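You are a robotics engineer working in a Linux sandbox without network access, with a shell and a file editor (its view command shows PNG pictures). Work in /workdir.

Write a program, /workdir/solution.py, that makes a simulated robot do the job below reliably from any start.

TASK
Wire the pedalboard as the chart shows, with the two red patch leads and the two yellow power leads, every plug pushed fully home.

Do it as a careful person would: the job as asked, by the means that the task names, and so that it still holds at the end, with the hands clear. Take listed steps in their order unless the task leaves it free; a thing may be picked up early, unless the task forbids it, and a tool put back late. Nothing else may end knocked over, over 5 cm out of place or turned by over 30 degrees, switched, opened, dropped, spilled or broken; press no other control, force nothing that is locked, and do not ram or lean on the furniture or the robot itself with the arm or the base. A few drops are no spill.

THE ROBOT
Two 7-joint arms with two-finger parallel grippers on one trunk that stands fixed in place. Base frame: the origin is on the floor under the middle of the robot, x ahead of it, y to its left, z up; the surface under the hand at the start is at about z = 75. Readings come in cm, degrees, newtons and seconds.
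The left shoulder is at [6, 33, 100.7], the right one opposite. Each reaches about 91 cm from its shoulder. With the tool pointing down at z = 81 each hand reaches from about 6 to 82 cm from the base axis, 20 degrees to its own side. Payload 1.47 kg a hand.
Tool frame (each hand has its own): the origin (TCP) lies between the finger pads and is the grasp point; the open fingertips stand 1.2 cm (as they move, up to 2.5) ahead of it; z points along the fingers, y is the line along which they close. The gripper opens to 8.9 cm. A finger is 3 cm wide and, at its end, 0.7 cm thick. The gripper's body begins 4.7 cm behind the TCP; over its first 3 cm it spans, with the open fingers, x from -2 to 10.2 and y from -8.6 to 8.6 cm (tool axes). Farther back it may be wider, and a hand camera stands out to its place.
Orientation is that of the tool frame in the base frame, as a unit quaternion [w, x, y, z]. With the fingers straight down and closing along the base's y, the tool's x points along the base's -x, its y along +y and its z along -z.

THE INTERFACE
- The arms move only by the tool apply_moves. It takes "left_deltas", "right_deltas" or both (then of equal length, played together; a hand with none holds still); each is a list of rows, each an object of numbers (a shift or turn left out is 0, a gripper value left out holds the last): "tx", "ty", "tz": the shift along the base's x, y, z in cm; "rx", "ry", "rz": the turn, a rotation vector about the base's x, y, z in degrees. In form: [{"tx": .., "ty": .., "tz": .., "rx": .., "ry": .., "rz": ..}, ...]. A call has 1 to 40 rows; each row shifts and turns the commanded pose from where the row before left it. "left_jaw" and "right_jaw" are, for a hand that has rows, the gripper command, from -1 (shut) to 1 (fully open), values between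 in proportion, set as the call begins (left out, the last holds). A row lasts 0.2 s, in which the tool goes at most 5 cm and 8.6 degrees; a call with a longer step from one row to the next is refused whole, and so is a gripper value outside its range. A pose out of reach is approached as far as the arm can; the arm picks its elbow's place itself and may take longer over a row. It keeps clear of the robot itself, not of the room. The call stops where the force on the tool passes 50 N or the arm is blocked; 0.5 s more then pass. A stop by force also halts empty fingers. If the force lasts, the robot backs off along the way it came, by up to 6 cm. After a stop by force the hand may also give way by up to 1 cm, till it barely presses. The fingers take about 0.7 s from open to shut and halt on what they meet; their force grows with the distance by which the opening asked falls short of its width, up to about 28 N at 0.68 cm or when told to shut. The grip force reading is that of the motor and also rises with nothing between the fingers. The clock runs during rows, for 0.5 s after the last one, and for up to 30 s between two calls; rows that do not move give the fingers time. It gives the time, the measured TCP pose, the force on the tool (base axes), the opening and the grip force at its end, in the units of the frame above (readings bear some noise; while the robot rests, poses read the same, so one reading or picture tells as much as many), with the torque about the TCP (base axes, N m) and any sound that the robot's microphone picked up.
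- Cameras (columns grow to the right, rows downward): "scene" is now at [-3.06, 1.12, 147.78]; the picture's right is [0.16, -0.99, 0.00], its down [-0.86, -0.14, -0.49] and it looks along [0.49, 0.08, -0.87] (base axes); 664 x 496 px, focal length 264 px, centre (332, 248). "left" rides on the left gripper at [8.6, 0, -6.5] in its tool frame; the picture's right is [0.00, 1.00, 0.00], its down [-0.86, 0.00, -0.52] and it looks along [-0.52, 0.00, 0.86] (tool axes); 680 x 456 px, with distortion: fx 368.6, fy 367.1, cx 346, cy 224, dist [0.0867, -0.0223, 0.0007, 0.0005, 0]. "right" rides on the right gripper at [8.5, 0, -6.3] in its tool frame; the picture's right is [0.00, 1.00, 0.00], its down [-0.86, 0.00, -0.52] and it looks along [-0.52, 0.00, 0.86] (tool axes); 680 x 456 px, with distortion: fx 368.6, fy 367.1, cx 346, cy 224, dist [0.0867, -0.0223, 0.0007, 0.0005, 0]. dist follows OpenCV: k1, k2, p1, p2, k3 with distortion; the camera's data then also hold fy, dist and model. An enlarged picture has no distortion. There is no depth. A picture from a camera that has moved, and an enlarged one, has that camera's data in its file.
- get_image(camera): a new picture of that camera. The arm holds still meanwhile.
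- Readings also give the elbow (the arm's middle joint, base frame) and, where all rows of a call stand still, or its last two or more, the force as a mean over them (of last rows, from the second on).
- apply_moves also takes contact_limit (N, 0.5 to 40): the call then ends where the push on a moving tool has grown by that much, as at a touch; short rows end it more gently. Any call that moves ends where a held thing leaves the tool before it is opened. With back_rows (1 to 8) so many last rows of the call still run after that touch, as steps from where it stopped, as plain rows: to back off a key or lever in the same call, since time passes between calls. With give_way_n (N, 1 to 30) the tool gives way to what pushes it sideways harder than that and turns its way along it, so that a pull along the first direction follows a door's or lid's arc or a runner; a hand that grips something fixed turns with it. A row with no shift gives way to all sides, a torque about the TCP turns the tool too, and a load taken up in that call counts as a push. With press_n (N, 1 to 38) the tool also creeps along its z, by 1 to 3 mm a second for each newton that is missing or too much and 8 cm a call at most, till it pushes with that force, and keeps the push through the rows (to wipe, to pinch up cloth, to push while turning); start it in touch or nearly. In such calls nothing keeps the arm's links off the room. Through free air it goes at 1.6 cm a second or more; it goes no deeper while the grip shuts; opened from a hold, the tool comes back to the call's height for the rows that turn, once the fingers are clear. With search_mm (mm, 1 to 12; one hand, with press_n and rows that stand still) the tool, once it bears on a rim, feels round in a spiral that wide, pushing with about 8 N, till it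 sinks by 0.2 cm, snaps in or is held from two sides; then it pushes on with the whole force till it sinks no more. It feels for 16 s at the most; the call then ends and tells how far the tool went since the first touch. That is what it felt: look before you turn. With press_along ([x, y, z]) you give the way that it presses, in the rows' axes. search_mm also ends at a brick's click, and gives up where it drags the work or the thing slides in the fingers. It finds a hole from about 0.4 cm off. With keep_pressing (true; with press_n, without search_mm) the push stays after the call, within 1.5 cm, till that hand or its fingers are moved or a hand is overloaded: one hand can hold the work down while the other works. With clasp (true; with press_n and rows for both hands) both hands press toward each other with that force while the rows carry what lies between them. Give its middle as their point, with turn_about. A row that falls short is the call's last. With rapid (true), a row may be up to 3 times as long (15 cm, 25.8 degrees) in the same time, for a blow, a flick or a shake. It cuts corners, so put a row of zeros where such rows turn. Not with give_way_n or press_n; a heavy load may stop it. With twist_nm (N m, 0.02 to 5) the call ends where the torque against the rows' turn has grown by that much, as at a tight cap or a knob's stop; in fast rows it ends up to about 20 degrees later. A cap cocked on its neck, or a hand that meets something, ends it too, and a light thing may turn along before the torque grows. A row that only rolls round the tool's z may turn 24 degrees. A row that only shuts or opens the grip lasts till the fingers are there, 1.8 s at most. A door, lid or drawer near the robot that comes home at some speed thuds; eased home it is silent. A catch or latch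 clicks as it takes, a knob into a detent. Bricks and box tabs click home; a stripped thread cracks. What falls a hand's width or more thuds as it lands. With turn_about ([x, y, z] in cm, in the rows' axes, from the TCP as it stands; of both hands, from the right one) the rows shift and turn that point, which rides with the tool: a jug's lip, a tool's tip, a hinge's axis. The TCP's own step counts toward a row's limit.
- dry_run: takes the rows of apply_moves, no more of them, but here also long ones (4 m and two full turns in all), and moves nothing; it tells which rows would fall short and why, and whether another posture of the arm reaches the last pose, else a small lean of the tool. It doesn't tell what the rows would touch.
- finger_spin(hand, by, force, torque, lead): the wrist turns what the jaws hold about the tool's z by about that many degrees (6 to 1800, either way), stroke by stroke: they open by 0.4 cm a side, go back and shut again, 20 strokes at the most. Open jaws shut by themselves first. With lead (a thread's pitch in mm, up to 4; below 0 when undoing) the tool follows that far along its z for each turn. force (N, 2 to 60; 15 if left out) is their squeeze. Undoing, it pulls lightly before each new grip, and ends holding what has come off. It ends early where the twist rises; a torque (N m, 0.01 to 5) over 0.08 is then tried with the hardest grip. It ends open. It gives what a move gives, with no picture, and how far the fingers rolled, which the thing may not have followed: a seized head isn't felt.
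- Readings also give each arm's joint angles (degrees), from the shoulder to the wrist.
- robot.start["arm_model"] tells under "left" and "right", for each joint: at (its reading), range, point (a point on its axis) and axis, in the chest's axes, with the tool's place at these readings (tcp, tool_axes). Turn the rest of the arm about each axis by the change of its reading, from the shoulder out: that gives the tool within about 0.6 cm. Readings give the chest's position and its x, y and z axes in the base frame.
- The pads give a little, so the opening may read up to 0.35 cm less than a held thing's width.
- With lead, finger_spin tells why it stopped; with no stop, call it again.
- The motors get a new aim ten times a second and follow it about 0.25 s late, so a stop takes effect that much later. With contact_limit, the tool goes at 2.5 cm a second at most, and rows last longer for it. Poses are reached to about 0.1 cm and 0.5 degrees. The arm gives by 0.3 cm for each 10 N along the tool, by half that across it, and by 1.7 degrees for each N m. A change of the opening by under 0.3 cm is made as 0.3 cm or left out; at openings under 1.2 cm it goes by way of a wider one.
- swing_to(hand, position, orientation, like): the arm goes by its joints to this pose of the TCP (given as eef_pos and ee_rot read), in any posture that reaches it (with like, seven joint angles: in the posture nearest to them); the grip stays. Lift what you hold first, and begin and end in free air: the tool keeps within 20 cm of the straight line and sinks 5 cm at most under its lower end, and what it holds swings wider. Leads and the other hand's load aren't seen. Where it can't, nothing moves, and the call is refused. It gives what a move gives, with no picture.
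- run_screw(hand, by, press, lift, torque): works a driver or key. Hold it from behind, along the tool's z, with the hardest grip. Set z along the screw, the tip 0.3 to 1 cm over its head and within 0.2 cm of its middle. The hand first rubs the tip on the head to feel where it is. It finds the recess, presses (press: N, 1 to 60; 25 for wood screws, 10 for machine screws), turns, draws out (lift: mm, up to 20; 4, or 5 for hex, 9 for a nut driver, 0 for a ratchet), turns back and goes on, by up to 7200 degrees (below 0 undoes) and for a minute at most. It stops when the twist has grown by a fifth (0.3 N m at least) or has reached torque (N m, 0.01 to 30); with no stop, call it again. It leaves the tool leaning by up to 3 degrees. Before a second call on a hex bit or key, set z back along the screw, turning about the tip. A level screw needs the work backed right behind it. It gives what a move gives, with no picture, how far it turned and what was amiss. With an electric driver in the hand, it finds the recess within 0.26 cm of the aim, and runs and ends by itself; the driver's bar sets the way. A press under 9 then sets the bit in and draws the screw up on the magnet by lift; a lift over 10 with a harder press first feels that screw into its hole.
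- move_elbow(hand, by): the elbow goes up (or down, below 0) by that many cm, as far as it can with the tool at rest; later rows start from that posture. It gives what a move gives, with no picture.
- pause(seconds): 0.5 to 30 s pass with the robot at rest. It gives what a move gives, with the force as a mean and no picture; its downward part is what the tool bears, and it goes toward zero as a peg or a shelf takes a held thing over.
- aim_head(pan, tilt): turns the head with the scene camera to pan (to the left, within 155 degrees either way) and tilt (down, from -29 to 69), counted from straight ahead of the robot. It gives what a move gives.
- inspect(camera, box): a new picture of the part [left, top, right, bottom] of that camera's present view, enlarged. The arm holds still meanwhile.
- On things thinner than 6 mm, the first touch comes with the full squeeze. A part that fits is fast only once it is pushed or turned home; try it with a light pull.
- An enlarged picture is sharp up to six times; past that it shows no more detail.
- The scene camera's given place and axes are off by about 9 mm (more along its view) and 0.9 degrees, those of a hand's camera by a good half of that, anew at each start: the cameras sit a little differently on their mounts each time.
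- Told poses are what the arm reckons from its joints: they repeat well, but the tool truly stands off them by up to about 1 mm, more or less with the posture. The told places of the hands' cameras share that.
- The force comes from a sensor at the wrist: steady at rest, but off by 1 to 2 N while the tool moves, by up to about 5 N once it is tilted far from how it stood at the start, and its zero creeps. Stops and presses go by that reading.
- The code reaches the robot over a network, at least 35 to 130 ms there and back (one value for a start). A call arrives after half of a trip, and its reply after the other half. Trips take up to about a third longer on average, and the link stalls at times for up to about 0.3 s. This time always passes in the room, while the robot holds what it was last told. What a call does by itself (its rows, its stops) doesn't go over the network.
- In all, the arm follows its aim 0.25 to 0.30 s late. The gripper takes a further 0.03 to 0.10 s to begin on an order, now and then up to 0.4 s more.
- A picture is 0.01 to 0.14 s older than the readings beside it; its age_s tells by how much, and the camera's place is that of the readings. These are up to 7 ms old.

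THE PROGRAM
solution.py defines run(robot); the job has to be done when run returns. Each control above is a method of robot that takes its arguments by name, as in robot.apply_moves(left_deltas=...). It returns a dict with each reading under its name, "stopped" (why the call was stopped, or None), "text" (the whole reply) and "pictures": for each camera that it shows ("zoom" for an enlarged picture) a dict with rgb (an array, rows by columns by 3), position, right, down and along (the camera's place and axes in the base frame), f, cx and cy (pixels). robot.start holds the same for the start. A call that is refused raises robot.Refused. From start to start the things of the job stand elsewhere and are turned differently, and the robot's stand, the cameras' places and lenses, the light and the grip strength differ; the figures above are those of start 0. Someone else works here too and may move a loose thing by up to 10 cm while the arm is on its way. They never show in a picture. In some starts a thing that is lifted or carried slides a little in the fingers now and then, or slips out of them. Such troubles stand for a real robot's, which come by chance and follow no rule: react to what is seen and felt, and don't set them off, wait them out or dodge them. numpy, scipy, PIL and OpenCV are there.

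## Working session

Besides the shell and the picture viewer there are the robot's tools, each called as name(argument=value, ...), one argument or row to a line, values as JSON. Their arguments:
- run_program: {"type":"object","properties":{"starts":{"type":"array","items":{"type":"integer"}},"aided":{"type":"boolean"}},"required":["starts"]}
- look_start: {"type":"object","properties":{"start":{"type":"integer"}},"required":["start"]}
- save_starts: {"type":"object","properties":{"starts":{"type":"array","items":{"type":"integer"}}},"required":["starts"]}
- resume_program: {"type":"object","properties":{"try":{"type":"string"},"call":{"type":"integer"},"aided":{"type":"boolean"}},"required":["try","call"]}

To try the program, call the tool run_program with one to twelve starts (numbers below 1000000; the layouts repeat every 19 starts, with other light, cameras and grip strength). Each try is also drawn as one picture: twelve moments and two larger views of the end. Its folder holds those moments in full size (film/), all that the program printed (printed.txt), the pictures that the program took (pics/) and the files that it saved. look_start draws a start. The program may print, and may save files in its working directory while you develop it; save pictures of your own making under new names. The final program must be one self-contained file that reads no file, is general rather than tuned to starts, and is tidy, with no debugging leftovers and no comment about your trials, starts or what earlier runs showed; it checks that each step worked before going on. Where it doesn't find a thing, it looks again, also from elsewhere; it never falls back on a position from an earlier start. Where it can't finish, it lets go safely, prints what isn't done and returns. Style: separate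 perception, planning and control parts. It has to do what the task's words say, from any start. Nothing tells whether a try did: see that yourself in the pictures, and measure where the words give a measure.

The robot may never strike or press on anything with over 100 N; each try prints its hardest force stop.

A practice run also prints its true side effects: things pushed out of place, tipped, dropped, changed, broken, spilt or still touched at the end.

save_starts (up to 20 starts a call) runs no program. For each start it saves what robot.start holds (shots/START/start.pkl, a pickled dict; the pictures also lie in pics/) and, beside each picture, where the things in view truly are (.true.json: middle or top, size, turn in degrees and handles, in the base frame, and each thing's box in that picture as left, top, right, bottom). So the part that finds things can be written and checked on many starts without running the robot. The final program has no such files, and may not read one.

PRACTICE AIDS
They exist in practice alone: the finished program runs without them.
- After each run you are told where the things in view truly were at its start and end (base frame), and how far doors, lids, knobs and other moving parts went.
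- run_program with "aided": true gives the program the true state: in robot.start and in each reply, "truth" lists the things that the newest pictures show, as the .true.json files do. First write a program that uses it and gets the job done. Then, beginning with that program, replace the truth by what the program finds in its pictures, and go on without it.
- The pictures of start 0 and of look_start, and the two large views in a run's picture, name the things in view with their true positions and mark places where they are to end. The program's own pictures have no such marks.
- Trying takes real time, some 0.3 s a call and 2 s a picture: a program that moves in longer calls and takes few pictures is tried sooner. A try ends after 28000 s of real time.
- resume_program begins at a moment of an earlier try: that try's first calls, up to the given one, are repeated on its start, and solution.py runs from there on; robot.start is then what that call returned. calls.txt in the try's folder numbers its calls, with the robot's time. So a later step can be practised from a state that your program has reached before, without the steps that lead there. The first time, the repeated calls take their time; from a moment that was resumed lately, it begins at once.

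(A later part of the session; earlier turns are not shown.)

```bash
cd /workdir && cat src/f_control.py
```

```text
# ======================================================================================
# Control: the arms, the cameras and the steps of the job
# ======================================================================================

MOST_STEPS = 26           # the job takes six where nothing is in the way
BACK_OFF = 0.08           # by which fingertips rise off what they have touched


class Trouble(Exception):
    """A step didn't go as planned; the job goes on from a fresh look at the table."""


class Arms:
    """Moves the two hands and keeps their last readings."""

    def __init__(self, robot):
        self.robot = robot
        self.reading = robot.start
        self.troubles = (Trouble, robot.Refused)

    def pose(self, hand):
        w, x, y, z = self.reading[f"{hand}_ee_rot"]
        turn = Rotation.from_quat([x, y, z, w]) * Rotation.from_euler("x", 180, degrees=True)
        yaw, lean, tilt = turn.as_euler("ZXY", degrees=True)
        return Pose(np.array(self.reading[f"{hand}_eef_pos"], float),
                    EASY_YAW[hand] + wrap(yaw - EASY_YAW[hand]), -tilt, lean)

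    def force(self, hand):
        return np.array(self.reading[f"{hand}_contact_force"], float)

    def width(self, hand):
        return self.reading[f"{hand}_gripper_width"]

    def rows(self, ways, shift, turn):
        """Rows that take each hand through its poses, in step, each within `shift` and `turn`."""
        paths = np.array([[np.r_[pose.position, pose.yaw, pose.tilt, pose.lean]
                           for pose in (self.pose(hand), *way)] for hand, way in ways.items()])
        legs = np.diff(paths, axis=1)
        counts = np.maximum(np.linalg.norm(legs[..., :3], axis=-1) / shift,
                            abs(legs[..., 3:]).sum(-1) / turn).max(0).astype(int) + 1
        rows = {}
        for hand, path in zip(ways, paths):
            stops = [np.linspace(*leg, endpoint=False) for leg in zip(path, path[1:], counts)]
            poses = [Pose(stop[:3], *stop[3:]) for stop in np.concatenate(stops + [path[[-1, -1]]])]
            rows[hand] = [self.row(b.position - a.position,
                                   Rotation.from_matrix(b.axes @ a.axes.T).as_rotvec(degrees=True))
                          for a, b in zip(poses, poses[1:])]
        return rows

    @staticmethod
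    def row(shift=(0, 0, 0), spin=(0, 0, 0)):
        return dict(zip(("tx", "ty", "tz", "rx", "ry", "rz"), map(float, np.r_[shift, spin])))

    def play(self, rows, **options):
        """Run each hand's rows; a stop on the way is trouble."""
        for first in range(0, max(map(len, rows.values())), 40):
            self.reading = self.robot.apply_moves(
                **{f"{hand}_deltas": each[first:first + 40] for hand, each in rows.items()},
                **options)
            if self.reading["stopped"]:
                raise Trouble(self.reading["stopped"])

    def move(self, hand, *poses, speed=20.0, **options):
        self.play(self.rows({hand: poses}, speed / 5, 8.0), **options)

    def nudge(self, hand, shift):
        self.play({hand: [self.row(shift)]})

    def settle(self, hand, pose, **options):
        """Go to a pose and work off what the arm falls short of it."""
        for _ in range(4):
            self.move(hand, pose, speed=10.0, **options)
            now = self.pose(hand)
            miss = np.linalg.norm(now.position - pose.position)
            if miss < 0.07 and abs(now.yaw - pose.yaw) < 0.7:
                return
        if miss > 0.3:
            raise Trouble(f"{hand} hand doesn't reach its place")

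    def carry(self, ways):
        """Move slowly, stopping at a tug, and check that the fingers still hold what they held."""
        widths = {hand: self.width(hand) for hand in ways}
        self.play(self.rows(ways, 2.0, 8.0), contact_limit=8)
        if any(self.width(hand) < width - 0.3 for hand, width in widths.items()):
            raise Trouble("a hand has lost its hold")

    def search(self, hand, direction):
        """Feel round for a hole with the tip of what the hand holds."""
        self.reading = self.robot.apply_moves(
            **{f"{hand}_deltas": [self.row()] * 2}, press_n=9, search_mm=8,
            press_along=[float(c) for c in direction])

    def set_fingers(self, hand, width):
        jaw = float(np.clip(2 * width / 8.9 - 1, -1, 1))
        self.play({hand: [self.row()] * 3}, **{f"{hand}_jaw": jaw})

    def reaches(self, hand, poses):
        rows = self.rows({hand: poses}, 20.0, 60.0)[hand]
        try:
            return "every row is in reach" in self.robot.dry_run(**{f"{hand}_deltas": rows})["text"]
        except self.robot.Refused:
            return False

    def park(self, hand):
        """Take an empty hand up and out of the head's view, the arm always in the same posture."""
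        now, goal = self.pose(hand), PARKED[hand]
        if np.linalg.norm(now.position - goal.position) > 1:
            self.move(hand, now.at_height(max(now.position[2], TABLE_Z + 18)), goal)
        if abs(np.subtract(self.reading[f"{hand}_joint angles"], PARKED_JOINTS)).max() > 36:
            turn = np.roll(Rotation.from_matrix(goal.axes).as_quat(), 1)
            self.reading = self.robot.swing_to(hand=hand, position=goal.position.tolist(),
                                               orientation=turn.tolist(), like=PARKED_JOINTS)


class Eyes:
    """Takes the pictures and keeps what they have shown of the board and the cameras' mounts."""

    def __init__(self, arms):
        self.arms, self.robot = arms, arms.robot
        self.mounts = {camera: NO_MOUNT for camera in HANDS + ("scene",)}
        self.latest = {}         # each camera's last whole picture
        self.board = None

    def look(self, camera):
        self.latest[camera] = self.robot.get_image(camera=camera)["pictures"][camera]
        return View(self.latest[camera], self.mounts[camera])

    def lens(self, camera):
        """The geometry of a camera where it stands now."""
        picture = dict(self.latest[camera])
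        if camera in HANDS:
            pose = self.arms.pose(camera)
            picture.update(zip(("right", "down", "along"), CAMERA_AXES @ pose.axes.T),
                           position=pose.position + pose.axes @ CAMERA)
        return View(picture, self.mounts[camera])

    def zoom(self, camera, points):
        """An enlarged view of the part of a camera's picture that holds the points."""
        reply = self.robot.inspect(camera=camera, box=self.lens(camera).box(points))
        return View(reply["pictures"]["zoom"], self.mounts[camera])

    def zoom_on(self, camera, u_range, v_range, h_range):
        return self.zoom(camera, self.board.at(*np.meshgrid(u_range, v_range, h_range)))

    def front_views(self):
        return [self.zoom_on("scene", (-7, 9), v_range, (4, 8)) for v_range in ((-28, 4), (-4, 28))]

    def table_views(self, camera):
        return [self.zoom_on(camera, (-1, 30), (v - 15, v + 15), (0, 6)) for v in (0, 24, -24)]

    def seek_board(self):
        """The board's rough pose; the head turns where the board isn't in view."""
        for aim in (None, None, (0, 55), (25, 55), (-25, 55), (0, 42), (0, 66)):
            if aim:
                self.arms.reading = self.robot.aim_head(pan=aim[0], tilt=aim[1])
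            board = find_board(self.look("scene"))
            if board:
                return board
        raise Trouble("the pedalboard isn't in view")

    def read_chart(self):
        for u_range, v_range in (((-36, -20), (-30, 30)), ((-46, -12), (-42, 42))):
            links = read_chart(self.zoom_on("scene", u_range, v_range, (2, 27)).rgb)
            if links:
                return links
        raise Trouble("the chart can't be read")

    def picture_sockets(self):
        """Pictures of the sockets by each camera, those of the hands from many sides."""
        pictures = {"scene": [view.picture for view in self.front_views()]}
        self.board = fit_sockets(pictures["scene"], self.board, NO_MOUNT, (3, 3, 0, 3),
                                 (0, 0, 1.5, 0, 0, 1), (7, 0.6)).board
        for hand in HANDS:
            pictures[hand] = []
            for number in range(6):
                self.arms.move(hand, calibration_pose(self.board, hand, number))
                pictures[hand].append(self.look(hand).picture)
                if number == 0:
                    self.board = first_fit(pictures[hand][0], self.board)
            self.arms.park(hand)
        pictures["scene"] += [view.picture for view in self.front_views()]
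        return pictures

    def calibrate(self, pictures, table):
        rig = fit_rig(pictures, replace(self.board, table=table))
        if not rig:
            raise Trouble("the cameras don't agree on the sockets")
        self.board, self.mounts = rig

    def track_board(self, views, slacks=(0.6,)):
        """Bring the board's pose up to date; False where too few sockets show near their places."""
        fit = fit_sockets([view.picture for view in views], self.board, self.mounts["scene"],
                          (0.3, 0.3, 0, 0.5), np.zeros(6), slacks)
        if fit.support >= 2 and fit.board.moved_from(self.board) > 0.06:
            self.board = fit.board
        return fit.support >= 2

    def survey(self, known):
        """Survey the table from the head, and follow the board however far it has gone."""
        views = self.table_views("scene")
        if not self.track_board(views):
            self.board = replace(self.seek_board(), table=self.board.table)
            views = self.table_views("scene")
            if not self.track_board(views, (1.0, 0.6)) and not self.track_board(views, (4, 0.6)):
                raise Trouble("the sockets aren't in view")
        return survey_table(views, self.board, known)

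    def glance(self, camera, known, proud):
        """Survey the table with any camera, the board and its sockets taken as they were."""
        return survey_table(self.table_views(camera), self.board, known, proud)

    def hanging_plug(self, hand, place):
        """The plug that hangs near a place, as the head and a hand see it once it is still."""
        around, last = place + 7.0 * np.r_[np.eye(3), -np.eye(3)], None
        for _ in range(5):
            plug = hanging_plug([self.look(hand), self.zoom("scene", around)], place)
            if plug and last and np.linalg.norm(plug.tip - last.tip) < 0.3:
                return plug
            self.arms.reading = self.robot.pause(seconds=2.0)
            last = plug
        raise Trouble("no plug hangs still where it should")

    def held_plug(self, hand, expected, socket):
        """How a plug lies in the fingers before its socket, as the other hand's camera sees it."""
        pose, board = self.arms.pose(hand), self.board
        plug, hole = pose.place(expected), board.socket(socket)
        around = [plug.tip + plug.axis, plug.at(-2.4), plug.neck + UP, plug.neck - UP,
                  hole + UP + board.inward, hole - UP - board.inward]
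        view = self.zoom(OTHER[hand], np.array(around))
        pixel = find_sockets(view, board, 1.0).get(socket)
        if pixel is None:
            views, pixel = self.front_views(), view.project(hole)
            if not self.track_board(views):
                self.track_board(views, (7, 0.6))
        seen, strength = held_plug(view, pixel - view.project(hole), pose, expected)
        return seen if strength > 0.32 else expected


class Hands:
    """Takes plugs, puts them into sockets and lets them go."""

    def __init__(self, arms, eyes):
        self.arms, self.eyes = arms, eyes
        self.held = {}           # for each hand at work, its plug in the tool's frame, or None
        self.snapped = set()     # the sockets whose plugs snapped home or had a second push
        self.missed = []         # the plugs that a close look didn't show

    def holds(self, hand):
        plug = self.held.get(hand)
        return plug is not None and self.arms.width(hand) > 1.4 * plug.kind.radius

    def come_down(self, hand, pose, slack):
        """Lower open fingers to a pose; a touch within `slack` above it will do as well."""
        arms = self.arms
        arms.move(hand, pose.shifted(7.0 * UP))
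        arms.settle(hand, pose.shifted(2.0 * UP), contact_limit=8)
        try:
            arms.move(hand, pose, speed=0.8, contact_limit=6)
        except Trouble:
            if arms.pose(hand).position[2] > pose.position[2] + slack:
                raise
            arms.move(hand, arms.pose(hand).shifted(BACK_OFF * UP))

    def touch_down(self, hand, pose):
        """Lower the fingers onto the table at about a pose, so that no cable fits under them."""
        self.come_down(hand, pose.at_height(self.eyes.board.table + FINGER_REACH - 0.5), 0.75)

    def feel_table(self, hand, pose):
        """The table's height, by a touch of the fingertips at about that pose."""
        self.held[hand] = None
        try:
            self.arms.set_fingers(hand, 2.4)
            self.come_down(hand, pose.shifted(-0.8 * UP), 1.6)
            return self.arms.pose(hand).position[2] - FINGER_REACH - BACK_OFF
        finally:
            self.let_go(hand)

    def look_closely(self, hand, plug):
        """A plug as the hand above it sees it. Missed a second time, it counts as hidden."""
        seen = close_look(self.eyes.look(hand), self.eyes.board, plug)
        if not seen and not any(same_plug(plug, old) for old in self.missed):
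            self.missed.append(plug)
            raise Trouble("the plug isn't where it was seen")
        return seen or plug

    def shut_on(self, hand, plug):
        arms, pose = self.arms, self.arms.pose(hand)
        arms.set_fingers(hand, 0.0)
        if abs(arms.width(hand) - 2 * plug.kind.radius) > 0.15:
            raise Trouble(f"the fingers shut to {arms.width(hand)} cm")
        self.held[hand] = plug_in_hand(plug, pose)

    def take(self, grasp):
        """Shut the fingers on a plug or on a cable."""
        arms, hand, plug, pose = self.arms, grasp.hand, grasp.plug, grasp.pose
        self.held[hand] = None
        arms.set_fingers(hand, grasp.opening)
        arms.move(hand, hover_pose(self.eyes.board, pose))
        if not plug:
            self.touch_down(hand, pose)
            return arms.set_fingers(hand, 0.0)
        if not plug.socket:
            plug = self.look_closely(hand, plug)
            pose = Pose(pose.position + (grip_point(plug) - grip_point(grasp.plug)) * [1, 1, 0],
                        pose.yaw + wrap(yaw_of(plug.axis) - yaw_of(grasp.plug.axis)))
        if grasp.ahead:
            self.touch_down(hand, pose.shifted(grasp.ahead * plug.axis))
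            arms.move(hand, pose.at_height(arms.pose(hand).position[2]), speed=1.5, contact_limit=6)
        else:
            overlap = plug.neck[2] - pose.position[2] + FINGER_REACH
            self.come_down(hand, pose, max(0.15, overlap - 0.15))
        self.shut_on(hand, plug)

    def catch(self, hand, place):
        """Take the plug that hangs from the other hand at about that place."""
        arms = self.arms
        arms.set_fingers(hand, 5.0)
        arms.move(hand, waiting_pose(hand, place, 10.0))
        plug = self.eyes.hanging_plug(hand, place)
        arms.move(hand, catching_pose(hand, plug, 6.0))
        arms.settle(hand, catching_pose(hand, plug))
        self.shut_on(hand, plug)

    def spread_ways(self, place):
        return {hand: [spread_pose(hand, self.arms.pose(hand), place)] for hand in HANDS}

    def hang(self, hand, place):
        """Have a lead hang from a hand down to a place; the other hand goes along with that end."""
        arms, other = self.arms, OTHER[hand]
        ways = {hand: [hanging_pose(self.eyes.board, hand, self.held[hand])],
                other: [waiting_pose(other, place + 4.0 * UP, 0.0)]}
        if arms.pose(hand).position[2] < arms.pose(other).position[2] - 4:
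            ways = {each: first + ways[each] for each, first in self.spread_ways(place).items()}
        if np.linalg.norm(arms.pose(hand).position - ways[hand][-1].position) > 0.5:
            arms.play(arms.rows(ways, 2.0, 8.0), contact_limit=8)

    def take_far_end(self, hand, place):
        """Catch the lead that hangs from the other hand, and hold it with both side by side.

        Where a plug slips from either hand on the way there, that hand catches it anew.
        """
        arms, aside = self.arms, waiting_pose(hand, place + [0.0, 12.0 * SIDE[hand], 10.0], 10.0)
        self.held[hand] = None
        arms.move(hand, replace(aside, tilt=-30.0))
        for _ in range(5):
            holders = [each for each in HANDS if self.holds(each)]
            with suppress(*arms.troubles):
                if len(holders) == 1:
                    place = hanging_place(self.eyes.board, holders[0])
                    self.held[OTHER[holders[0]]] = None
                    self.hang(holders[0], place)
                    self.catch(OTHER[holders[0]], place)
                if holders:
                    arms.carry(self.spread_ways(place))
                return

    def depth(self, hand, socket):
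        """How far the tip of the held plug is inside a socket."""
        board, plug = self.eyes.board, self.arms.pose(hand).place(self.held[hand])
        return (plug.tip - board.socket(socket)) @ board.inward

    def push_home(self, hand, socket):
        """Feed a plug in as far as it goes, giving way to side loads; True where it snaps home."""
        arms, plug, inward = self.arms, self.held[hand], self.eyes.board.inward
        deepest = min(plug.kind.shaft + 0.5, free_length(plug) - 0.05)
        self.snapped.discard(socket)
        arms.play({hand: [arms.row()] * 2})
        zero, searched = arms.force(hand), False
        for _ in range(50):
            load, depth = arms.force(hand) - zero, self.depth(hand, socket)
            push = -load @ inward
            if "snap" in arms.reading["text"]:
                self.snapped.add(socket)
            if socket in self.snapped or push > plug.kind.push or depth > deepest:
                break
            if depth < 0.35 and push > 7 + 6 * ramp(depth, 0.1, 0.25):
                if searched:
                    break
                searched = True
                arms.search(hand, inward)
                continue
            feed = 0.15 if push > 12 or (push > 3 and depth < 0.4) else 0.3
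            arms.nudge(hand, feed * inward + 0.04 * (load + push * inward))
        arms.nudge(hand, 0.04 * (arms.force(hand) - zero))
        return socket in self.snapped

    def sticks(self, hand, slack):
        """Whether the held plug withstands a light pull; `slack` is the force read in free air."""
        arms, inward = self.arms, self.eyes.board.inward
        for _ in range(3):
            arms.nudge(hand, -0.15 * inward)
            if (arms.force(hand) - slack) @ inward > 3:
                arms.nudge(hand, 0.15 * inward)
                return True
        return False

    def unplug(self, hand, socket):
        """Draw a plug out of its socket, giving up where the board follows it."""
        arms, inward = self.arms, self.eyes.board.inward
        zero = arms.force(hand)
        self.snapped.discard(socket)
        for _ in range(30):
            load, depth = arms.force(hand) - zero, self.depth(hand, socket)
            pull = load @ inward
            if depth < -0.5:
                break
            if pull > 28 or (pull > 9 and depth < SOCKETS[socket][1].shaft - 1.2):
                arms.nudge(hand, 0.06 * load)
                raise Trouble(f"the plug doesn't come out of {socket}")
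            arms.nudge(hand, -0.3 * inward + 0.04 * (load - pull * inward))
        arms.carry({hand: [arms.pose(hand).shifted(-(STAND_OFF + depth) * inward)]})

    def bring(self, hand, socket):
        """Carry a plug to its socket; the other hand keeps up if it holds the lead too."""
        arms, board = self.arms, self.eyes.board
        goals = {hand: aimed_pose(board, hand, self.held[hand], socket)}
        if self.holds(OTHER[hand]):
            goals[OTHER[hand]] = watching_pose(board, OTHER[hand], socket)
        arms.carry({each: way_between(board, arms.pose(each), goal)
                    for each, goal in goals.items()})

    def plug_in(self, hand, socket):
        """From before a socket: see how the plug lies in the fingers, aim it and push it home."""
        arms, eyes = self.arms, self.eyes
        if OTHER[hand] not in self.held:
            with suppress(Trouble):
                arms.move(OTHER[hand], watching_pose(eyes.board, OTHER[hand], socket))
        for _ in range(3):
            plug = self.held[hand] = eyes.held_plug(hand, self.held[hand], socket)
            if not -0.45 < plug.axis[2] < 0.65 or free_length(plug) < 0.7 * plug.kind.shaft:
                raise Trouble("the plug has slid too far in the fingers")
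            arms.settle(hand, aimed_pose(eyes.board, hand, plug, socket, 0.6), contact_limit=6)
            slack = arms.force(hand)
            if self.push_home(hand, socket) or self.sticks(hand, slack):
                return
            arms.move(hand, aimed_pose(eyes.board, hand, plug, socket), speed=4.0)
        raise Trouble(f"the plug doesn't go into {socket}")

    def let_go(self, hand):
        """Open the fingers, draw them up gently, out of the cables, and park the hand."""
        arms, inward = self.arms, self.eyes.board.inward
        del self.held[hand]
        for opening, rise in ((max(arms.width(hand), 1.0) + 1.0, 3.5), (4.5, 6.0)):
            with suppress(*arms.troubles):
                arms.set_fingers(hand, opening)
                back = -rise * arms.pose(hand).axes[:, 2]
                back -= max(back @ inward, 0.0) * inward
                arms.move(hand, arms.pose(hand).shifted(back), contact_limit=8)
        with suppress(*arms.troubles):
            arms.park(hand)


class Job:
    """Surveys the table, picks the next step and carries it out, till the wiring is done."""

    def __init__(self, robot):
        self.arms = Arms(robot)
        self.eyes = Eyes(self.arms)
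        self.hands = Hands(self.arms, self.eyes)
        self.troubles = self.arms.troubles
        self.links = None
        self.known = []          # the leads as last seen or handled
        self.taken = []          # the steps so far

    def prepare(self):
        """Read the chart, and measure the board, the table and the cameras' mounts."""
        eyes = self.eyes
        self.park()
        eyes.board = eyes.seek_board()
        links = eyes.read_chart()
        pictures = eyes.picture_sockets()
        eyes.calibrate(pictures, TABLE_Z)
        hand, pose = touching_pose(eyes.glance("scene", [], {}))
        eyes.calibrate(pictures, self.hands.feel_table(hand, pose))
        self.links = links

    def park(self):
        for hand in sorted(HANDS, key=lambda hand: -self.arms.pose(hand).position[2]):
            with suppress(*self.troubles):
                self.arms.park(hand)

    def feasible(self, grasp, way=()):
        poses = [hover_pose(self.eyes.board, grasp.pose), grasp.pose, *way]
        return self.arms.reaches(grasp.hand, poses)

    def put_down(self, survey, lead, wired, which):
        """Have these hands lay what they still hold on clear table, one after the other."""
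        arms = self.arms
        for hand in which:
            anchors = [plug.tail for plug in wired.plugs]
            anchors += [arms.pose(OTHER[hand]).position] * self.hands.holds(OTHER[hand])
            if 0.08 < arms.width(hand) < 2.5:
                with suppress(*self.troubles):
                    arms.carry({hand: resting_way(survey, lead, arms.pose(hand), anchors)})
            self.hands.let_go(hand)

    def wire(self, survey, step, wired):
        """Put a step's plugs into their sockets; each one that is in joins the lead `wired`."""
        hands, lead = self.hands, step.grasp.lead
        self.arms.carry({step.grasp.hand: step.way})
        if len(step.sockets) == 2:
            with suppress(*self.troubles):
                hands.take_far_end(OTHER[step.grasp.hand], step.spot)
        for hand in HANDS * len(step.sockets):
            loose = [each for each in hands.held if not hands.holds(each)]
            self.put_down(survey, lead, wired, loose)
            if hand in hands.held:
                with suppress(*self.troubles):
                    if len(step.sockets) == 2:
                        hands.bring(hand, step.sockets[hand])
                    hands.plug_in(hand, step.sockets[hand])
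                    wired.plugs.append(plug_in_socket(self.eyes.board, step.sockets[hand]))
                    hands.let_go(hand)

    def carry_out(self, survey, step):
        hands, grasp, lead = self.hands, step.grasp, step.grasp.lead
        hands.take(grasp)
        if not step.sockets:
            self.arms.carry({grasp.hand: step.way})
        elif not step.way:
            hands.push_home(grasp.hand, grasp.socket)
            hands.snapped.add(grasp.socket)
        else:
            if grasp.socket:
                hands.unplug(grasp.hand, grasp.socket)
            ends = [plug for plug in lead.plugs if plug.socket and plug is not grasp.plug]
            wired = Lead(lead.kind, ends, None)
            self.known = [other for other in self.known if other is not lead] + [wired]
            try:
                self.wire(survey, step, wired)
            finally:
                self.put_down(survey, lead, wired, list(hands.held))

    def unseated(self, survey):
        """The sockets whose plugs stand out, or neither snapped nor show that they are home."""
        return [name for name, by in survey.proud.items()
                if (by is not None and by > 0.35)
                or (name not in self.hands.snapped and (by is None or by > 0.15))]

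    def look_round(self):
        """Survey the table from the head and, while plugs are missing, from the hands too."""
        survey = self.eyes.survey(self.known)
        for hand in HANDS:
            if survey.missing:
                with suppress(*self.troubles):
                    self.arms.move(hand, overview_pose(survey.board, hand))
                    survey = min(survey, self.eyes.glance(hand, self.known, survey.proud),
                                 key=lambda each: each.missing)
                self.park()
        self.known = survey.leads
        return survey

    def advance(self, survey):
        """Take the best step that the arms can make; False where there is none."""
        steps = next_steps(survey, self.links, self.unseated(survey), self.taken)
        step = next((step for step in steps[:40] if self.feasible(step.grasp, step.way)), None)
        if step:
            self.taken.append(step)
            with suppress(*self.troubles):
                self.carry_out(survey, step)
            for hand in list(self.hands.held):
                self.hands.let_go(hand)
        return step is not None

    def work(self):
        """Do the job, and give what is left undone."""
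        undone, idle = ["the board and its chart weren't made out"], 0
        while idle < 4:
            idle += 1
            with suppress(*self.troubles):
                if not self.links:
                    self.prepare()
                survey = self.look_round()
                undone = [f"no lead joins {a} and {b}" for a, b in open_links(survey, self.links)]
                undone += [f"the plug in {name} isn't fully home" for name in self.unseated(survey)]
                if not undone or len(self.taken) == MOST_STEPS:
                    break
                if self.advance(survey):
                    idle = 0
            self.park()
        return undone


def run(robot):
    for item in Job(robot).work():
        print("Not done:", item)
```

```bash
cd /workdir && cat src/e_plan.py
```

```text
# ======================================================================================
# Planning: which plug next, with which hand, and by which way
#
# The cables are springy and the plugs roll. A short red lead is wired one end after the other.
# A long yellow one would whip about, so it is hung up and then held by both its plugs.
# ======================================================================================

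SHOULDERS = {hand: np.array([6.0, 33.0 * SIDE[hand], 100.7]) for hand in HANDS}
EASY_YAW = {hand: -40.0 * SIDE[hand] for hand in HANDS}      # the middle of a wrist's range
PARKED = {hand: Pose(np.array([30.0, 48.0 * SIDE[hand], 108.0]), -70.0 * SIDE[hand])
          for hand in HANDS}
PARKED_JOINTS = [15.0, -47.0, -29.0, 130.0, -21.0, 92.0, -77.0]      # with the elbow drawn back
HOVER_HEIGHT = 13.5       # of the TCP: the fingertips pass over the knobs
CARRY_HEIGHT = 18.0       # of the TCP: a held lead's cable passes over the others
LOW_TIPS = 0.1            # height of the fingertips in a grasp on the table
HIGH_TIPS = 0.45          # the same where they have to shut above a cable
FIRM_OVERLAP = 0.2        # by which they have to reach past a plug's axis to hold it well
STAND_OFF = 1.5           # between a plug's tip and its socket before it goes in
HANG = np.array([0.0, 7.0, 36.0])      # from the far plug of a hanging lead to the left hand

# Points on the hand, with the fingers nearly shut: toward the camera, across, above the tips.
HAND_POINTS = np.array(
    [(x, side * y, h)
     for h, depth, y in ((0, 1.5, 2.1), (3, 1.6, 3.3), (5, 2.0, 4.3), (7.2, 2.0, 4.7))
     for x in (-depth, 0, depth) for side in (-1, -0.5, 0, 0.5, 1)]
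    + [(x, y, 7.4) for x in (4, 6, 8, 10.3) for y in (-2.6, 0, 2.6)])


@dataclass
class Grasp:
    """A hand's pose on a lead's plug or, without one, on its cable; and the fingers' opening.

    A grasp is `backward` where the plug's tip points away from the hand's camera. The fingers
    come down `ahead` of the pose, toward the plug's tip (below 0: behind it), and slide to it.
    """
    lead: Lead
    plug: Plug
    hand: str
    pose: Pose
    opening: float
    backward: bool
    cost: float
    ahead: float = 0.0

    @property
    def socket(self):
        return self.plug and self.plug.socket


@dataclass
class Step:
    """Take hold of a lead, carry it along `way`, and put each hand's plug into its socket.

    Without sockets the way ends on the table; without a way the plug is only pushed on in its
    socket. `spot` is where the way is to leave the lead's other plug.
    """
    grasp: Grasp
    way: list
    cost: float
    sockets: dict = None
    spot: np.ndarray = None


# ---- poses ----

def hover_pose(board, pose, height=HOVER_HEIGHT):
    return pose.at_height(board.table + height)


def grasp_pose(point, yaw, tips):
    """The pose with the fingers round a point and their tips at the level `tips`."""
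    return Pose(np.r_[point[:2], tips + FINGER_REACH], yaw)


def grip_point(plug):
    return plug.at(plug.kind.barrel - GRIP_SETBACK)


def plug_in_hand(plug, pose):
    """A plug in the frame of the tool that has shut on it, centred between the pads."""
    neck, axis = (plug.neck - pose.position) @ pose.axes, plug.axis @ pose.axes
    return Plug(plug.kind, neck * [1, 0, 1], unit(axis * [1, 0, 1]))


def free_length(held):
    """How far the tip of a held plug stands out past the fingers."""
    corners = [(FINGER_HALF_WIDTH * np.sign(held.axis[0]), 0, z) for z in (1.0, FINGER_REACH)]
    return ((held.tip - corners) @ held.axis).min()


def aimed_pose(board, hand, held, socket, distance=STAND_OFF):
    """The tool pose that points a held plug straight at a socket, its tip that far from it.

    At a far socket the hand leans toward its shoulder, which only rolls the plug. It tilts over
    the board no further than keeps it off the knobs.
    """
    facing, hole = np.sign(held.axis[0]), board.socket(socket)
    yaw = EASY_YAW[hand] + wrap(board.yaw + 90 * (1 - facing) - EASY_YAW[hand])
    lean = -25.0 * facing * SIDE[hand] * ramp(gap(hole, SHOULDERS[hand]), 65, 75)
    pose = Pose(np.zeros(3), yaw, facing * max(np.degrees(np.arcsin(held.axis[2])), -12.0), lean)
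    return pose.shifted(hole - distance * board.inward - pose.place(held).tip)


def viewing_pose(target, yaw, tilt, distance):
    """The tool pose from which the hand's camera looks at a point from that distance."""
    axes = Pose(target, yaw, tilt).axes
    return Pose(target - axes @ (distance * CAMERA_AXES[2] + CAMERA), yaw, tilt)


def watching_pose(board, hand, socket):
    """The pose from which a hand sees a socket and the plug before it from the side."""
    side = SIDE[hand]
    pose = Pose(board.at(18.0, SOCKETS[socket][0] + 28.5 * side, SOCKET_HEIGHT + 19.0),
                board.yaw + 90 * side, -20.0)
    return pose.shifted(-pose.axes @ CAMERA)


def calibration_pose(board, hand, number):
    """One of six poses from which a hand's camera sees the sockets from different sides."""
    along, turn, tilt, distance = ((0, 0, -25, 30), (0, 0, -22, 19), (3, 45, -15, 20),
                                   (3, -15, -15, 20), (-5, 0, -2, 24), (0, 25, -30, 24))[number]
    side = SIDE[hand]
    middle = np.clip(10 * side - board.y / 2, -16, 16)
    return viewing_pose(board.at(0, middle + along * side, SOCKET_HEIGHT),
                        board.yaw + (turn - 180) * side, tilt, distance)


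def overview_pose(board, hand):
    """The pose from which a hand's camera sees the table before the board."""
    return viewing_pose(board.at(5.0, 11.0 * SIDE[hand]), board.yaw - 180 * SIDE[hand], 0.0, 48.0)


def way_between(board, start, goal):
    """Back from the board, up, across and down again."""
    back = start.shifted(-board.inward * max(0.0, 5.5 - board.local(start.position)[0]))
    return [back] + [hover_pose(board, pose, CARRY_HEIGHT) for pose in (back, goal)] + [goal]


# ---- what an arm can reach, and where the fingers have room ----

def reach_strain(hand, places):
    """How hard places are to reach with the fingers down: 0 at ease, 1 at about the limit."""
    distance = gap(places, SHOULDERS[hand])
    furthest = np.interp(places[..., 2], (85, 105, 120), (71, 64, 52))
    return np.maximum(np.maximum((distance - furthest + 14) / 14, (32 - distance) / 10), 0)


def reach_cost(hand, places):
    effort = reach_strain(hand, places)
    return 3 * effort ** 2 + 25 * ramp(effort, 0.8, 1.1)


def strain(hand, pose):
    """How awkward a pose is for an arm and its wrist, on the same scale."""
    below_wrist = pose.position - 25.0 * pose.axes[:, 2] * [1, 1, 0]
    return max(reach_strain(hand, below_wrist), (abs(pose.yaw - EASY_YAW[hand]) - 110) / 55)


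def wrist_poses(point, yaw, tips):
    """The hands and poses in reach that lay the fingers along a line, also the other way round."""
    for hand, halves in itertools.product(HANDS, range(-2, 3)):
        pose = grasp_pose(point, wrap(yaw) + 180.0 * halves, tips)
        if strain(hand, pose) < 1.2:
            yield hand, pose, halves % 2 == 1


def board_clearance(survey, pose):
    """Least distance between a hand that stands on the table and the board with its plugs."""
    points = (pose.position - UP * FINGER_REACH + HAND_POINTS[:, :1] * heading(pose.yaw)
              + HAND_POINTS[:, 1:2] * heading(pose.yaw + 90) + HAND_POINTS[:, 2:] * UP)
    u, v, h = survey.board.local(points).T
    least = np.maximum(u - 0.3, abs(v) - BOARD_HALF_LENGTH).min()
    for name in survey.proud:
        place, kind = SOCKETS[name]
        outside = [u - kind.barrel - kind.boot, abs(v - place) - kind.radius,
                   h - SOCKET_HEIGHT - kind.radius]
        least = min(least, np.max(outside, axis=0).min())
    return least


def lead_chain(lead):
    """Points along a whole lead, from tip to tip, with their radii."""
    kind = lead.kind
    along = np.arange(-kind.boot, kind.barrel + kind.shaft, 0.4)
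    radii = np.where((along < 0) | (along > kind.barrel), kind.shaft_radius, kind.radius)
    ends = [np.c_[plug.at(along), radii] for plug in lead.plugs]
    cable = np.c_[lead.cable, np.full(len(lead.cable), kind.cable_radius)]
    return np.concatenate([end[::-1] for end in ends[:1]] + [cable] + ends[1:])


def clutter(survey, without=None, near=None, spare=0.0):
    """Points on all leads, with their radii; left out are a lead, or its part round a point.

    The height of a cable in the air isn't seen, so it counts twice along the line of sight.
    """
    parts, table = [np.zeros((0, 4))], survey.board.table
    for lead in survey.leads:
        chain = lead_chain(lead)
        if lead is without:
            if near is None:
                continue
            run = np.r_[0, np.cumsum(gap(chain[1:], chain[:-1]))]
            nearest = np.linalg.norm(chain[:, :3] - near, axis=1).argmin()
            chain = chain[abs(run - run[nearest]) > spare]
        aloft = chain[(chain[:, 2] > table + 0.4) & (chain[:, 3] < 0.25)]
        higher = np.minimum(aloft[:, 2:3] + 3, table + SOCKET_HEIGHT)
        parts += [chain, np.c_[survey.view.onto(aloft[:, :3], higher), aloft[:, 3]]]
    return np.concatenate(parts)


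def loose_plugs(survey, without):
    """The middles of the plugs that lie on the table, but for those of one lead."""
    return np.reshape([grip_point(plug) for lead in survey.leads if lead is not without
                       for plug in lead.plugs if not plug.socket], (-1, 3))


def nearest_gap(places, things):
    return np.min(gap(places[..., None, :], things), axis=-1, initial=9.0)


def finger_room(things, point, yaw, opening, tips):
    """Least distance between things and the patch that the fingers come down on and sweep."""
    things = things[things[:, 2] + things[:, 3] > tips]
    offsets = things[:, :3] - point
    along = abs(offsets @ heading(yaw)) - FINGER_HALF_WIDTH
    across = abs(offsets @ heading(yaw + 90)) - opening / 2 - FINGER_THICKNESS
    outside = np.hypot(np.maximum(along, 0), np.maximum(across, 0))
    return np.min(outside + np.minimum(np.maximum(along, across), 0) - things[:, 3], initial=5.0)


def ground_cost(survey, things, places):
    """What it costs to have a plug lie at each of these places: 0 in the clear."""
    u, v, _ = np.moveaxis(survey.board.local(places), -1, 0)
    room = nearest_gap(places, things)
    return (12 * ramp(room, 3.6, 1.6) + 3 * ramp(room, 8.0, 3.0) + ramp(u, 13, 9)
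            + 12 * ramp(u, 8, 4) + 12 * ramp(abs(v), 22, 30)
            + 8 * ramp(survey.table.inland(places), 6.0, 2.0))


def open_ground(survey, things):
    """Places before the board, and the cost of having a plug at each."""
    places = survey.board.at(*(grid.ravel() for grid in np.mgrid[10:25.0, -26:26.0]))
    return places, ground_cost(survey, things, places)


# ---- grasps ----

def standing_grasps(survey, lead, plug, point, yaw, tips, opening, ahead, cost):
    """The grasps with the fingers at a place on the table that keep the hand off the board."""
    grasps = []
    for hand, pose, backward in wrist_poses(point, yaw, survey.board.table + tips):
        margin = min(board_clearance(survey, pose.shifted(by * heading(yaw))) for by in {0, ahead})
        if margin > 0.4:
            extra = 2 * ramp(margin, 1.5, 0.4) + 3 * strain(hand, pose) ** 2
            grasps.append(Grasp(lead, plug, hand, pose, opening, backward, cost + extra, ahead))
    return grasps


def straight_run(lead, plug):
    """How far from the place of its grip a plug's own lead keeps to its axis."""
    cable = lead.cable_from(plug)
    astray = abs((cable - plug.neck) @ heading(yaw_of(plug.axis) + 90)) > 0.45
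    return max(gap(cable[astray.argmax()], grip_point(plug)), plug.kind.shaft + GRIP_SETBACK + 0.5)


def plug_grasps(survey, lead, plug):
    """The ways to take a plug by its barrel, on the table or in its socket.

    In a tight place a finger comes down close beside it, and may roll a neighbour aside a little.
    Or it comes down further off and slides up, wedging aside a cable or the lead's other plug.
    """
    kind, point, yaw = plug.kind, grip_point(plug), yaw_of(plug.axis)
    things = clutter(survey, lead, point, straight_run(lead, plug))
    things, fits = things[gap(things, point) < 11], []
    if plug.socket:
        tips, opening = SOCKET_HEIGHT - kind.radius - 0.2, 2 * kind.radius + 1.0
        room = finger_room(things, point, yaw, opening, survey.board.table + tips)
        return [Grasp(lead, plug, hand, pose, opening, backward,
                      6 * ramp(room, 0.3, -0.5) + 3 * strain(hand, pose) ** 2)
                for hand, pose, backward in wrist_poses(point, yaw, survey.board.table + tips)]
    landings = [(LOW_TIPS, 0.0), (min(HIGH_TIPS, kind.radius - 0.11), 0.0)]
    bulky = things[(things[:, 3] > 0.25) | (things[:, 2] > survey.board.table + 0.4)]
    if finger_room(bulky, point, yaw, 2 * kind.radius + 2.0, survey.board.table) > 0:
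        landings += [(LOW_TIPS, ahead) for ahead in (2.0, 4.0, 6.0)]
    elif any(gap(other.neck, plug.neck) < 2.5 and other.axis @ plug.axis > 0.7
             for other in lead.plugs if other is not plug):
        landings += [(LOW_TIPS, ahead) for ahead in (-2.0, -4.0, -6.0, -8.0)]
    for (tips, ahead), left, right in itertools.product(landings, *[(0.7, 0.4, 0.15)] * 2):
        middle = point + (left - right) / 2 * heading(yaw + 90)
        opening = 2 * kind.radius + left + right
        room = finger_room(things, middle + ahead * plug.axis, yaw, opening,
                           survey.board.table + tips)
        cost = (2 * ramp(room, 1.0, 0.2) + 6 * ramp(room, 0.2, -0.2) + 2 * (tips > LOW_TIPS)
                + (1.5 + abs(ahead) / 2) * sum(ramp(np.array([left, right]), 0.7, 0.15) ** 2)
                + 2 * bool(ahead) + 0.2 * abs(ahead))
        if room > -0.2:
            weak = tips > kind.radius - FIRM_OVERLAP
            fits.append((cost + 12 * weak, (middle, yaw, tips, opening, ahead, cost)))
    return fits and standing_grasps(survey, lead, plug, *min(fits, key=lambda fit: fit[0])[1])


def firm(grasp):
    """Whether the fingertips reach far enough down a plug's sides to carry it high."""
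    return grasp.pose.position[2] - FINGER_REACH < grasp.plug.neck[2] - FIRM_OVERLAP


def free_plugs(survey, lead):
    return [plug for plug in lead.plugs if any(map(firm, plug_grasps(survey, lead, plug)))]


def pinches(survey, lead, index):
    """The ways to pinch a lead's cable at one of its points, which is enough to drag it."""
    point, yaw = lead.cable[index], yaw_of(lead.cable[index + 2] - lead.cable[index - 2])
    room = finger_room(clutter(survey, lead, point, 4.0), point, yaw, 1.4, survey.board.table)
    if room < 0 or survey.table.inland(point) < 1.5:
        return []
    return standing_grasps(survey, lead, None, point, yaw, 0.0, 1.4, 0.0, 3 + 4 * ramp(room, 1, 0))


def start_pose(board, grasp):
    """Where a hand's way begins: on the table, or before the socket that it has drawn from."""
    way_out = bool(grasp.socket) * (STAND_OFF + grasp.lead.kind.shaft)
< truncated lines 323-376 >
... * UP),
               aimed.shifted(3 * UP), aimed]
        yield Step(grasp, way, cost + costs[curl] + 3 * strain(grasp.hand, top) ** 2,
                   {grasp.hand: socket}, spot)


def lifted_pose(board, pose):
    return replace(hover_pose(board, pose, CARRY_HEIGHT), tilt=0.0, lean=0.0)


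def way_out(survey, grasp):
    """How a hand first gets its lead out from under wired ones, low over the table; and a cost."""
    board, start, chain = survey.board, start_pose(survey.board, grasp), lead_chain(grasp.lead)
    loops = [other.cable for other in survey.leads if other.sockets and other is not grasp.lead]
    above = [loop for loop in loops if nearest_gap(chain, loop).min() < 0.6]
    if grasp.socket or not above:
        return [start], 0.0
    length = 7.0 + np.max((start.position - np.concatenate(above)) @ board.inward, initial=-7.0)
    way = [start.shifted(2.5 * UP - out * board.inward) for out in (0, length)]
    track = np.linspace(way[0].position, way[1].position)
    return ([start], 14.0) if nearest_gap(track, np.concatenate(loops)).min() < 1.2 else (way, 2.0)


def hanging_place(board, hand):
    """Where a long lead's far plug is to hang from a hand: ahead of the robot, over the table."""
    x, _, z = board.at(19.0, 0.0, 18.6)
    return np.array([x, 4.0 * SIDE[hand], z])


def hanging_pose(board, hand, held):
    """The pose in which a hand holds a long lead clear of the table, its plug pointing outward."""
    side, facing = SIDE[hand], np.sign(held.axis[0])
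    return Pose(hanging_place(board, hand) + HANG * [1, side, 1],
                90.0 * side * facing, -35.0 * facing)


def hanging_way(board, grasp, start):
    top = hanging_pose(board, grasp.hand, plug_in_hand(grasp.plug, grasp.pose))
    lifted = lifted_pose(board, start)
    return [lifted, lifted.shifted((top.position - lifted.position) * [0.3, 0.3, 0.65]), top]


def catching_pose(hand, plug, short=0.0):
    """The pose with the fingers round a hanging plug from the side, or that much short of it.

    They follow the plug's slant as far as the wrist stays well above the table.
    """
    yaw = 75.0 * SIDE[hand]
    slant = np.degrees(np.arctan2(plug.axis @ heading(yaw), -plug.axis[2]))
    pose = Pose(plug.at(0.3), yaw, -90.0 + np.clip(slant, -10.0, 35.0))
    return pose.shifted(short * heading(yaw) - (FINGER_REACH - 1.1) * pose.axes[:, 2])


def waiting_pose(hand, place, short):
    """The same for a plug that would hang straight down from a place."""
    return catching_pose(hand, Plug(POWER, place, -UP), short)


def spread_pose(hand, pose, place):
    """The pose, fingers down again, in which a hand holds its end of a lead caught at a place."""
    return Pose(place + [0.0, 13.0 * SIDE[hand], 2.0], pose.yaw)


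def tangle(survey, lead):
    """How many loose leads lie on or under this one."""
    return sum(nearest_gap(lead_chain(lead), lead_chain(other)).min() < 0.8
               for other in survey.leads if other is not lead and not other.sockets)


def two_handed(survey, lead, plug, link):
    """The ways to begin a long lead at this plug, for both hands to wire it together.

    It ends up as a plain loop where the hand takes the end that curls toward its own side.
    """
    sockets = dict(zip(HANDS, sorted(link, key=lambda name: -SOCKETS[name][0])))
    for grasp in plug_grasps(survey, lead, plug):
        way, cost = way_out(survey, grasp)
        way += hanging_way(survey.board, grasp, way[-1])
        cost += (grasp.cost + 4 * grasp.backward + 8 * tangle(survey, lead)
                 + 3 * ramp(SIDE[grasp.hand] * winding(lead, plug), 0, 120)
                 + 30 * (not firm(grasp)) + 3 * ramp(survey.table.inland(plug.neck), 8, 2)
                 + reach_cost(grasp.hand, way[-2].position))
        yield Step(grasp, way, cost, sockets, hanging_place(survey.board, grasp.hand))


def span(link):
    return abs(SOCKETS[link[0]][0] - SOCKETS[link[1]][0])


def loop_ground(board, link):
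    """Points of the table that a link's lead will hang over."""
    (left, kind), (right, _) = SOCKETS[link[0]], SOCKETS[link[1]]
    reach = 4 + np.sqrt(kind.cable ** 2 - span(link) ** 2) / 2
    across = np.linspace(left, right, int(span(link)))
    return board.at(*np.meshgrid(np.arange(4, reach), across)).reshape(-1, 3)


def open_links(survey, links):
    """The links that no lead makes yet."""
    return [link for link in links
            if not any(set(lead.sockets) == set(link) for lead in survey.leads)]


def wait_cost(link, todo):
    """Short links come first, so that the long leads come to lie on top; above all the red."""
    low, high = sorted(SOCKETS[name][0] for name in link)
    return sum(16.0 if SOCKETS[other[0]][1] is JACK and low < SOCKETS[other[0]][0] < high else 3.0
               for other in todo if span(other) < span(link) - 1)


def haul_cost(survey, lead, link, todo):
    """What it costs in carrying to give that link to this lead rather than to the other one."""
    def haul(lead, link):
        return gap(lead.cable.mean(0), sum(map(survey.board.socket, link)) / 2) ** 2 / 100

    costs = [haul(lead, link) + haul(other, second) - haul(lead, second) - haul(other, link)
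             for other in survey.leads if other is not lead and other.kind is lead.kind
             for second in todo if second != link and SOCKETS[second[0]][1] is lead.kind]
    return np.clip(max(costs, default=0.0), 0, 8)


def burial_cost(survey, lead, link):
    """What it costs that this link's lead will hang over others that have yet to be taken.

    A red loop stays in the air, so it does no harm to a yellow lead that keeps a plug free.
    """
    ground, cost = loop_ground(survey.board, link), 0.0
    for other in survey.leads:
        if other is lead or other.sockets:
            continue
        if lead.kind is POWER:
            cost += 24 * ramp(nearest_gap(lead_chain(other), ground), 1.5, 0.5).mean() ** 0.5
        if other.kind is POWER:
            plugs = free_plugs(survey, other) or other.plugs
            cost += 18 * ramp(max(nearest_gap(grip_point(plug), ground) for plug in plugs), 3, 2)
    return cost


def wiring_steps(survey, links):
    """Steps that finish a lead, begin one, or begin a begun one anew, each with an extra cost."""
    todo, begun = open_links(survey, links), any(len(lead.sockets) == 1 for lead in survey.leads)
    for lead, link in itertools.product(survey.leads, todo):
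        if (SOCKETS[link[0]][1] is not lead.kind or len(lead.sockets) == 2
                or any(name in survey.proud and name not in lead.sockets for name in link)):
            continue
        choice = (wait_cost(link, todo) + haul_cost(survey, lead, link, todo)
                  + burial_cost(survey, lead, link))
        orders = (link, link[::-1])
        for plug in lead.plugs:
            extra = choice + (9 if plug.socket else 25 * begun)
            if lead.sockets and not plug.socket:
                extra, steps = 0, [step for socket, mate in orders if mate in lead.sockets
                                   for step in finishes(survey, lead, plug, socket)]
            elif lead.kind is POWER:
                steps = two_handed(survey, lead, plug, link)
            else:
                steps = [step for order in orders for step in layings(survey, lead, plug, *order)]
            yield from ((step, extra) for step in steps)


# ---- steps that clear the way ----

def outline(lead):
    """Five places along a lead: its plugs, and its cable at each quarter between them."""
    places = lead.cable[np.linspace(0, len(lead.cable) - 1, 5).astype(int)]
    places[[0, -1][:len(lead.plugs)]] = [grip_point(plug) for plug in lead.plugs]
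    return places


def dragged(lead, point, moves):
    """A lead's outline after each of these straight moves of a hand that holds it at a point.

    What lies near the hand goes with it, and the rest trails as a chain of rods does.
    """
    before, held = outline(lead), 4 * gap(lead.cable, point).argmin() / (len(lead.cable) - 1)
    after = np.tile(before, (len(moves), 1, 1))
    for share, k in itertools.product(np.linspace(0, 1, 9), np.argsort(abs(np.arange(5) - held))):
        if abs(k - held) < 0.8:
            after[:, k] = before[k] + share * moves
        else:
            leader = k + int(np.sign(held - k))
            rod = gap(before[k], before[leader]) * unit(after[:, k] - after[:, leader])
            after[:, k] = after[:, leader] + rod
    return after


def lying_cost(survey, lead, things, outlines):
    """What it costs to have a lead dragged into each of these outlines: 0 in the clear.

    One plug has to be fit to take; neither may stray over the table's edge or onto other leads.
    """
    plugs, travel = outlines[:, [0, -1]], gap(outlines, outline(lead))
    other_legs = np.linspace(outlines[:, [-1, 0]], outlines[:, [-2, 1]], 6)
    crowding = 12 * ramp(gap(plugs, other_legs).min(0), 3.6, 1.6)
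    stray = 0.2 * travel + 3 * ramp(travel, 0.3, 2.0)
    falling = ramp(survey.table.inland(outlines) - stray, 2.0, -1.0) * ramp(travel, 0.3, 2.0)
    shoving = ramp(nearest_gap(outlines, clutter(survey, lead)[::2]), 2.5, 1.0)
    return ((ground_cost(survey, things, plugs) + crowding)[:, :len(lead.plugs)].min(1)
            + falling @ (25, 5, 5, 5, 25) + 3 * (shoving * ramp(travel, 1, 4)).sum(1)
            + 3 * tangle(survey, lead) * np.minimum(travel.mean(1), 6)
            + 12 * ramp(survey.board.local(outlines)[..., 0].min(1), 3.5, 1.0))


def drags(survey, lead, reserved):
    """The ways to drag a loose lead low over the table, clear of all else and of `reserved`.

    A lead that is held by its cable may spring open, so that is done well off the table's edge.
    Nor is one moved toward an edge that it lies near, as it may roll on by itself.
    """
    things = clutter(survey, lead)[::2, :3]
    bearings, lengths = np.meshgrid(np.arange(0.0, 360.0, 15.0), (2, 3, 4, 6, 8, 10, 12, 15))
    moves = (heading(bearings) * lengths[..., None]).reshape(-1, 3)
    inland = survey.table.inland(outline(lead) + np.r_[[np.zeros(3)], moves][:, None]).min(1)
    brink = 25 * ramp(inland[1:], 4.0, 2.0) * ramp(inland[0] - inland[1:], 0.0, 1.0)
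    holds = ([plug_grasps(survey, lead, plug) for plug in lead.plugs]
             + [pinches(survey, lead, index) for index in range(6, len(lead.cable) - 6, 4)])
    for grasps in filter(None, holds):
        grasp = min(grasps, key=lambda each: each.cost)
        start = grasp.pose.shifted(0.3 * UP)
        ends = start.position + moves
        track = np.linspace(start.position, ends, 7)[2:]
        costs = (lying_cost(survey, lead, np.r_[things, reserved],
                            dragged(lead, start.position, moves))
                 + 0.3 * lengths.ravel() + 6 * ramp(nearest_gap(track, things), 3.0, 1.0).max(0)
                 + 20 * ramp(survey.table.inland(ends), 4 if grasp.plug else 11, 2)
                 + 20 * ramp(abs(survey.board.local(ends)[:, 1]), 25, 33)
                 + brink + reach_cost(grasp.hand, ends))
        end = start.shifted(moves[costs.argmin()])
        if board_clearance(survey, end) > 0.4:
            yield Step(grasp, [start, end], costs.min() + grasp.cost)


def lies_well(survey, lead, reserved):
    """Whether a loose lead has a plug that can be taken, also once `reserved` is taken up."""
    return any(nearest_gap(grip_point(plug), reserved) > 3.0 for plug in free_plugs(survey, lead))


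def blocked_plugs(survey, lead):
    """The red plugs on the table that can't be taken only because this lead lies in the way."""
    without = replace(survey, leads=[other for other in survey.leads if other is not lead])
    return [plug for other in without.leads if other.kind is JACK for plug in other.plugs
            if not any(plug_grasps(survey, other, end) for end in other.plugs if not end.socket)
            and not plug.socket and plug_grasps(without, other, plug)]


def clearing_steps(survey, links):
    """Steps that drag a loose lead which lies badly or is in the way, each with an extra cost."""
    todo, begun = open_links(survey, links), any(len(lead.sockets) == 1 for lead in survey.leads)
    for lead in survey.leads:
        if lead.sockets or not any(SOCKETS[link[0]][1] is lead.kind for link in todo):
            continue
        blocked = [grip_point(plug) for plug in blocked_plugs(survey, lead)]
        loops = [point for link in todo if SOCKETS[link[0]][1] is JACK and lead.kind is POWER
                 for point in loop_ground(survey.board, link)]
        reserved = np.reshape(blocked + loops, (-1, 3))
        extra = 3 if blocked else (3 + 14 * begun + 4 * tangle(survey, lead)
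                                   + 25 * lies_well(survey, lead, reserved))
        yield from ((step, extra) for step in drags(survey, lead, reserved))


def touching_pose(survey):
    """A hand and a pose with its fingertips on the barest part of the table."""
    places, _ = open_ground(survey, clutter(survey))
    room = np.minimum(nearest_gap(places, clutter(survey)), survey.table.inland(places))
    place = places[room.argmax()]
    hand = min(HANDS, key=lambda hand: reach_strain(hand, place))
    return hand, grasp_pose(place, PARKED[hand].yaw, survey.board.table)


def resting_way(survey, lead, pose, anchors):
    """The way on which a hand lays its plug on clear table, with slack to the lead's held ends."""
    places, costs = open_ground(survey, clutter(survey, lead))
    for anchor in anchors:
        costs += 3 * np.maximum(gap(places, anchor) - 0.75 * lead.kind.cable, 0)
    place = places[(costs + 0.4 * gap(places, pose.position)).argmin()]
    return way_between(survey.board, pose, grasp_pose(place, pose.yaw, survey.board.table + 0.4))


# ---- the choice ----

def repeat_cost(step, old):
    """What a step costs on top for being like one that has been taken and has led back here."""
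    new_pose, old_pose = step.grasp.pose, old.grasp.pose
    same_place = gap(new_pose.position, old_pose.position) < 1.5
    same_hold = step.grasp.hand == old.grasp.hand and abs(new_pose.yaw - old_pose.yaw) < 30
    if step.way and step.grasp.socket:
        return 3 * (old.spot is not None and gap(step.spot, old.spot) < 5) + same_place * same_hold
    return 3 * same_place * (1 + same_hold) + 2 * (not step.sockets and not old.sockets)


def next_steps(survey, links, unseated, taken):
    """All steps that may help now, best first; `unseated` are sockets whose plugs aren't home."""
    options = [(Step(grasp, [], grasp.cost, {grasp.hand: plug.socket}), -20)
               for lead in survey.leads for plug in lead.plugs if plug.socket in unseated
               for grasp in plug_grasps(survey, lead, plug)]
    options += [*wiring_steps(survey, links), *clearing_steps(survey, links)]
    steps = [replace(step, cost=step.cost + extra + sum(repeat_cost(step, old) for old in taken))
             for step, extra in options]
    return sorted(steps, key=lambda step: step.cost)
```

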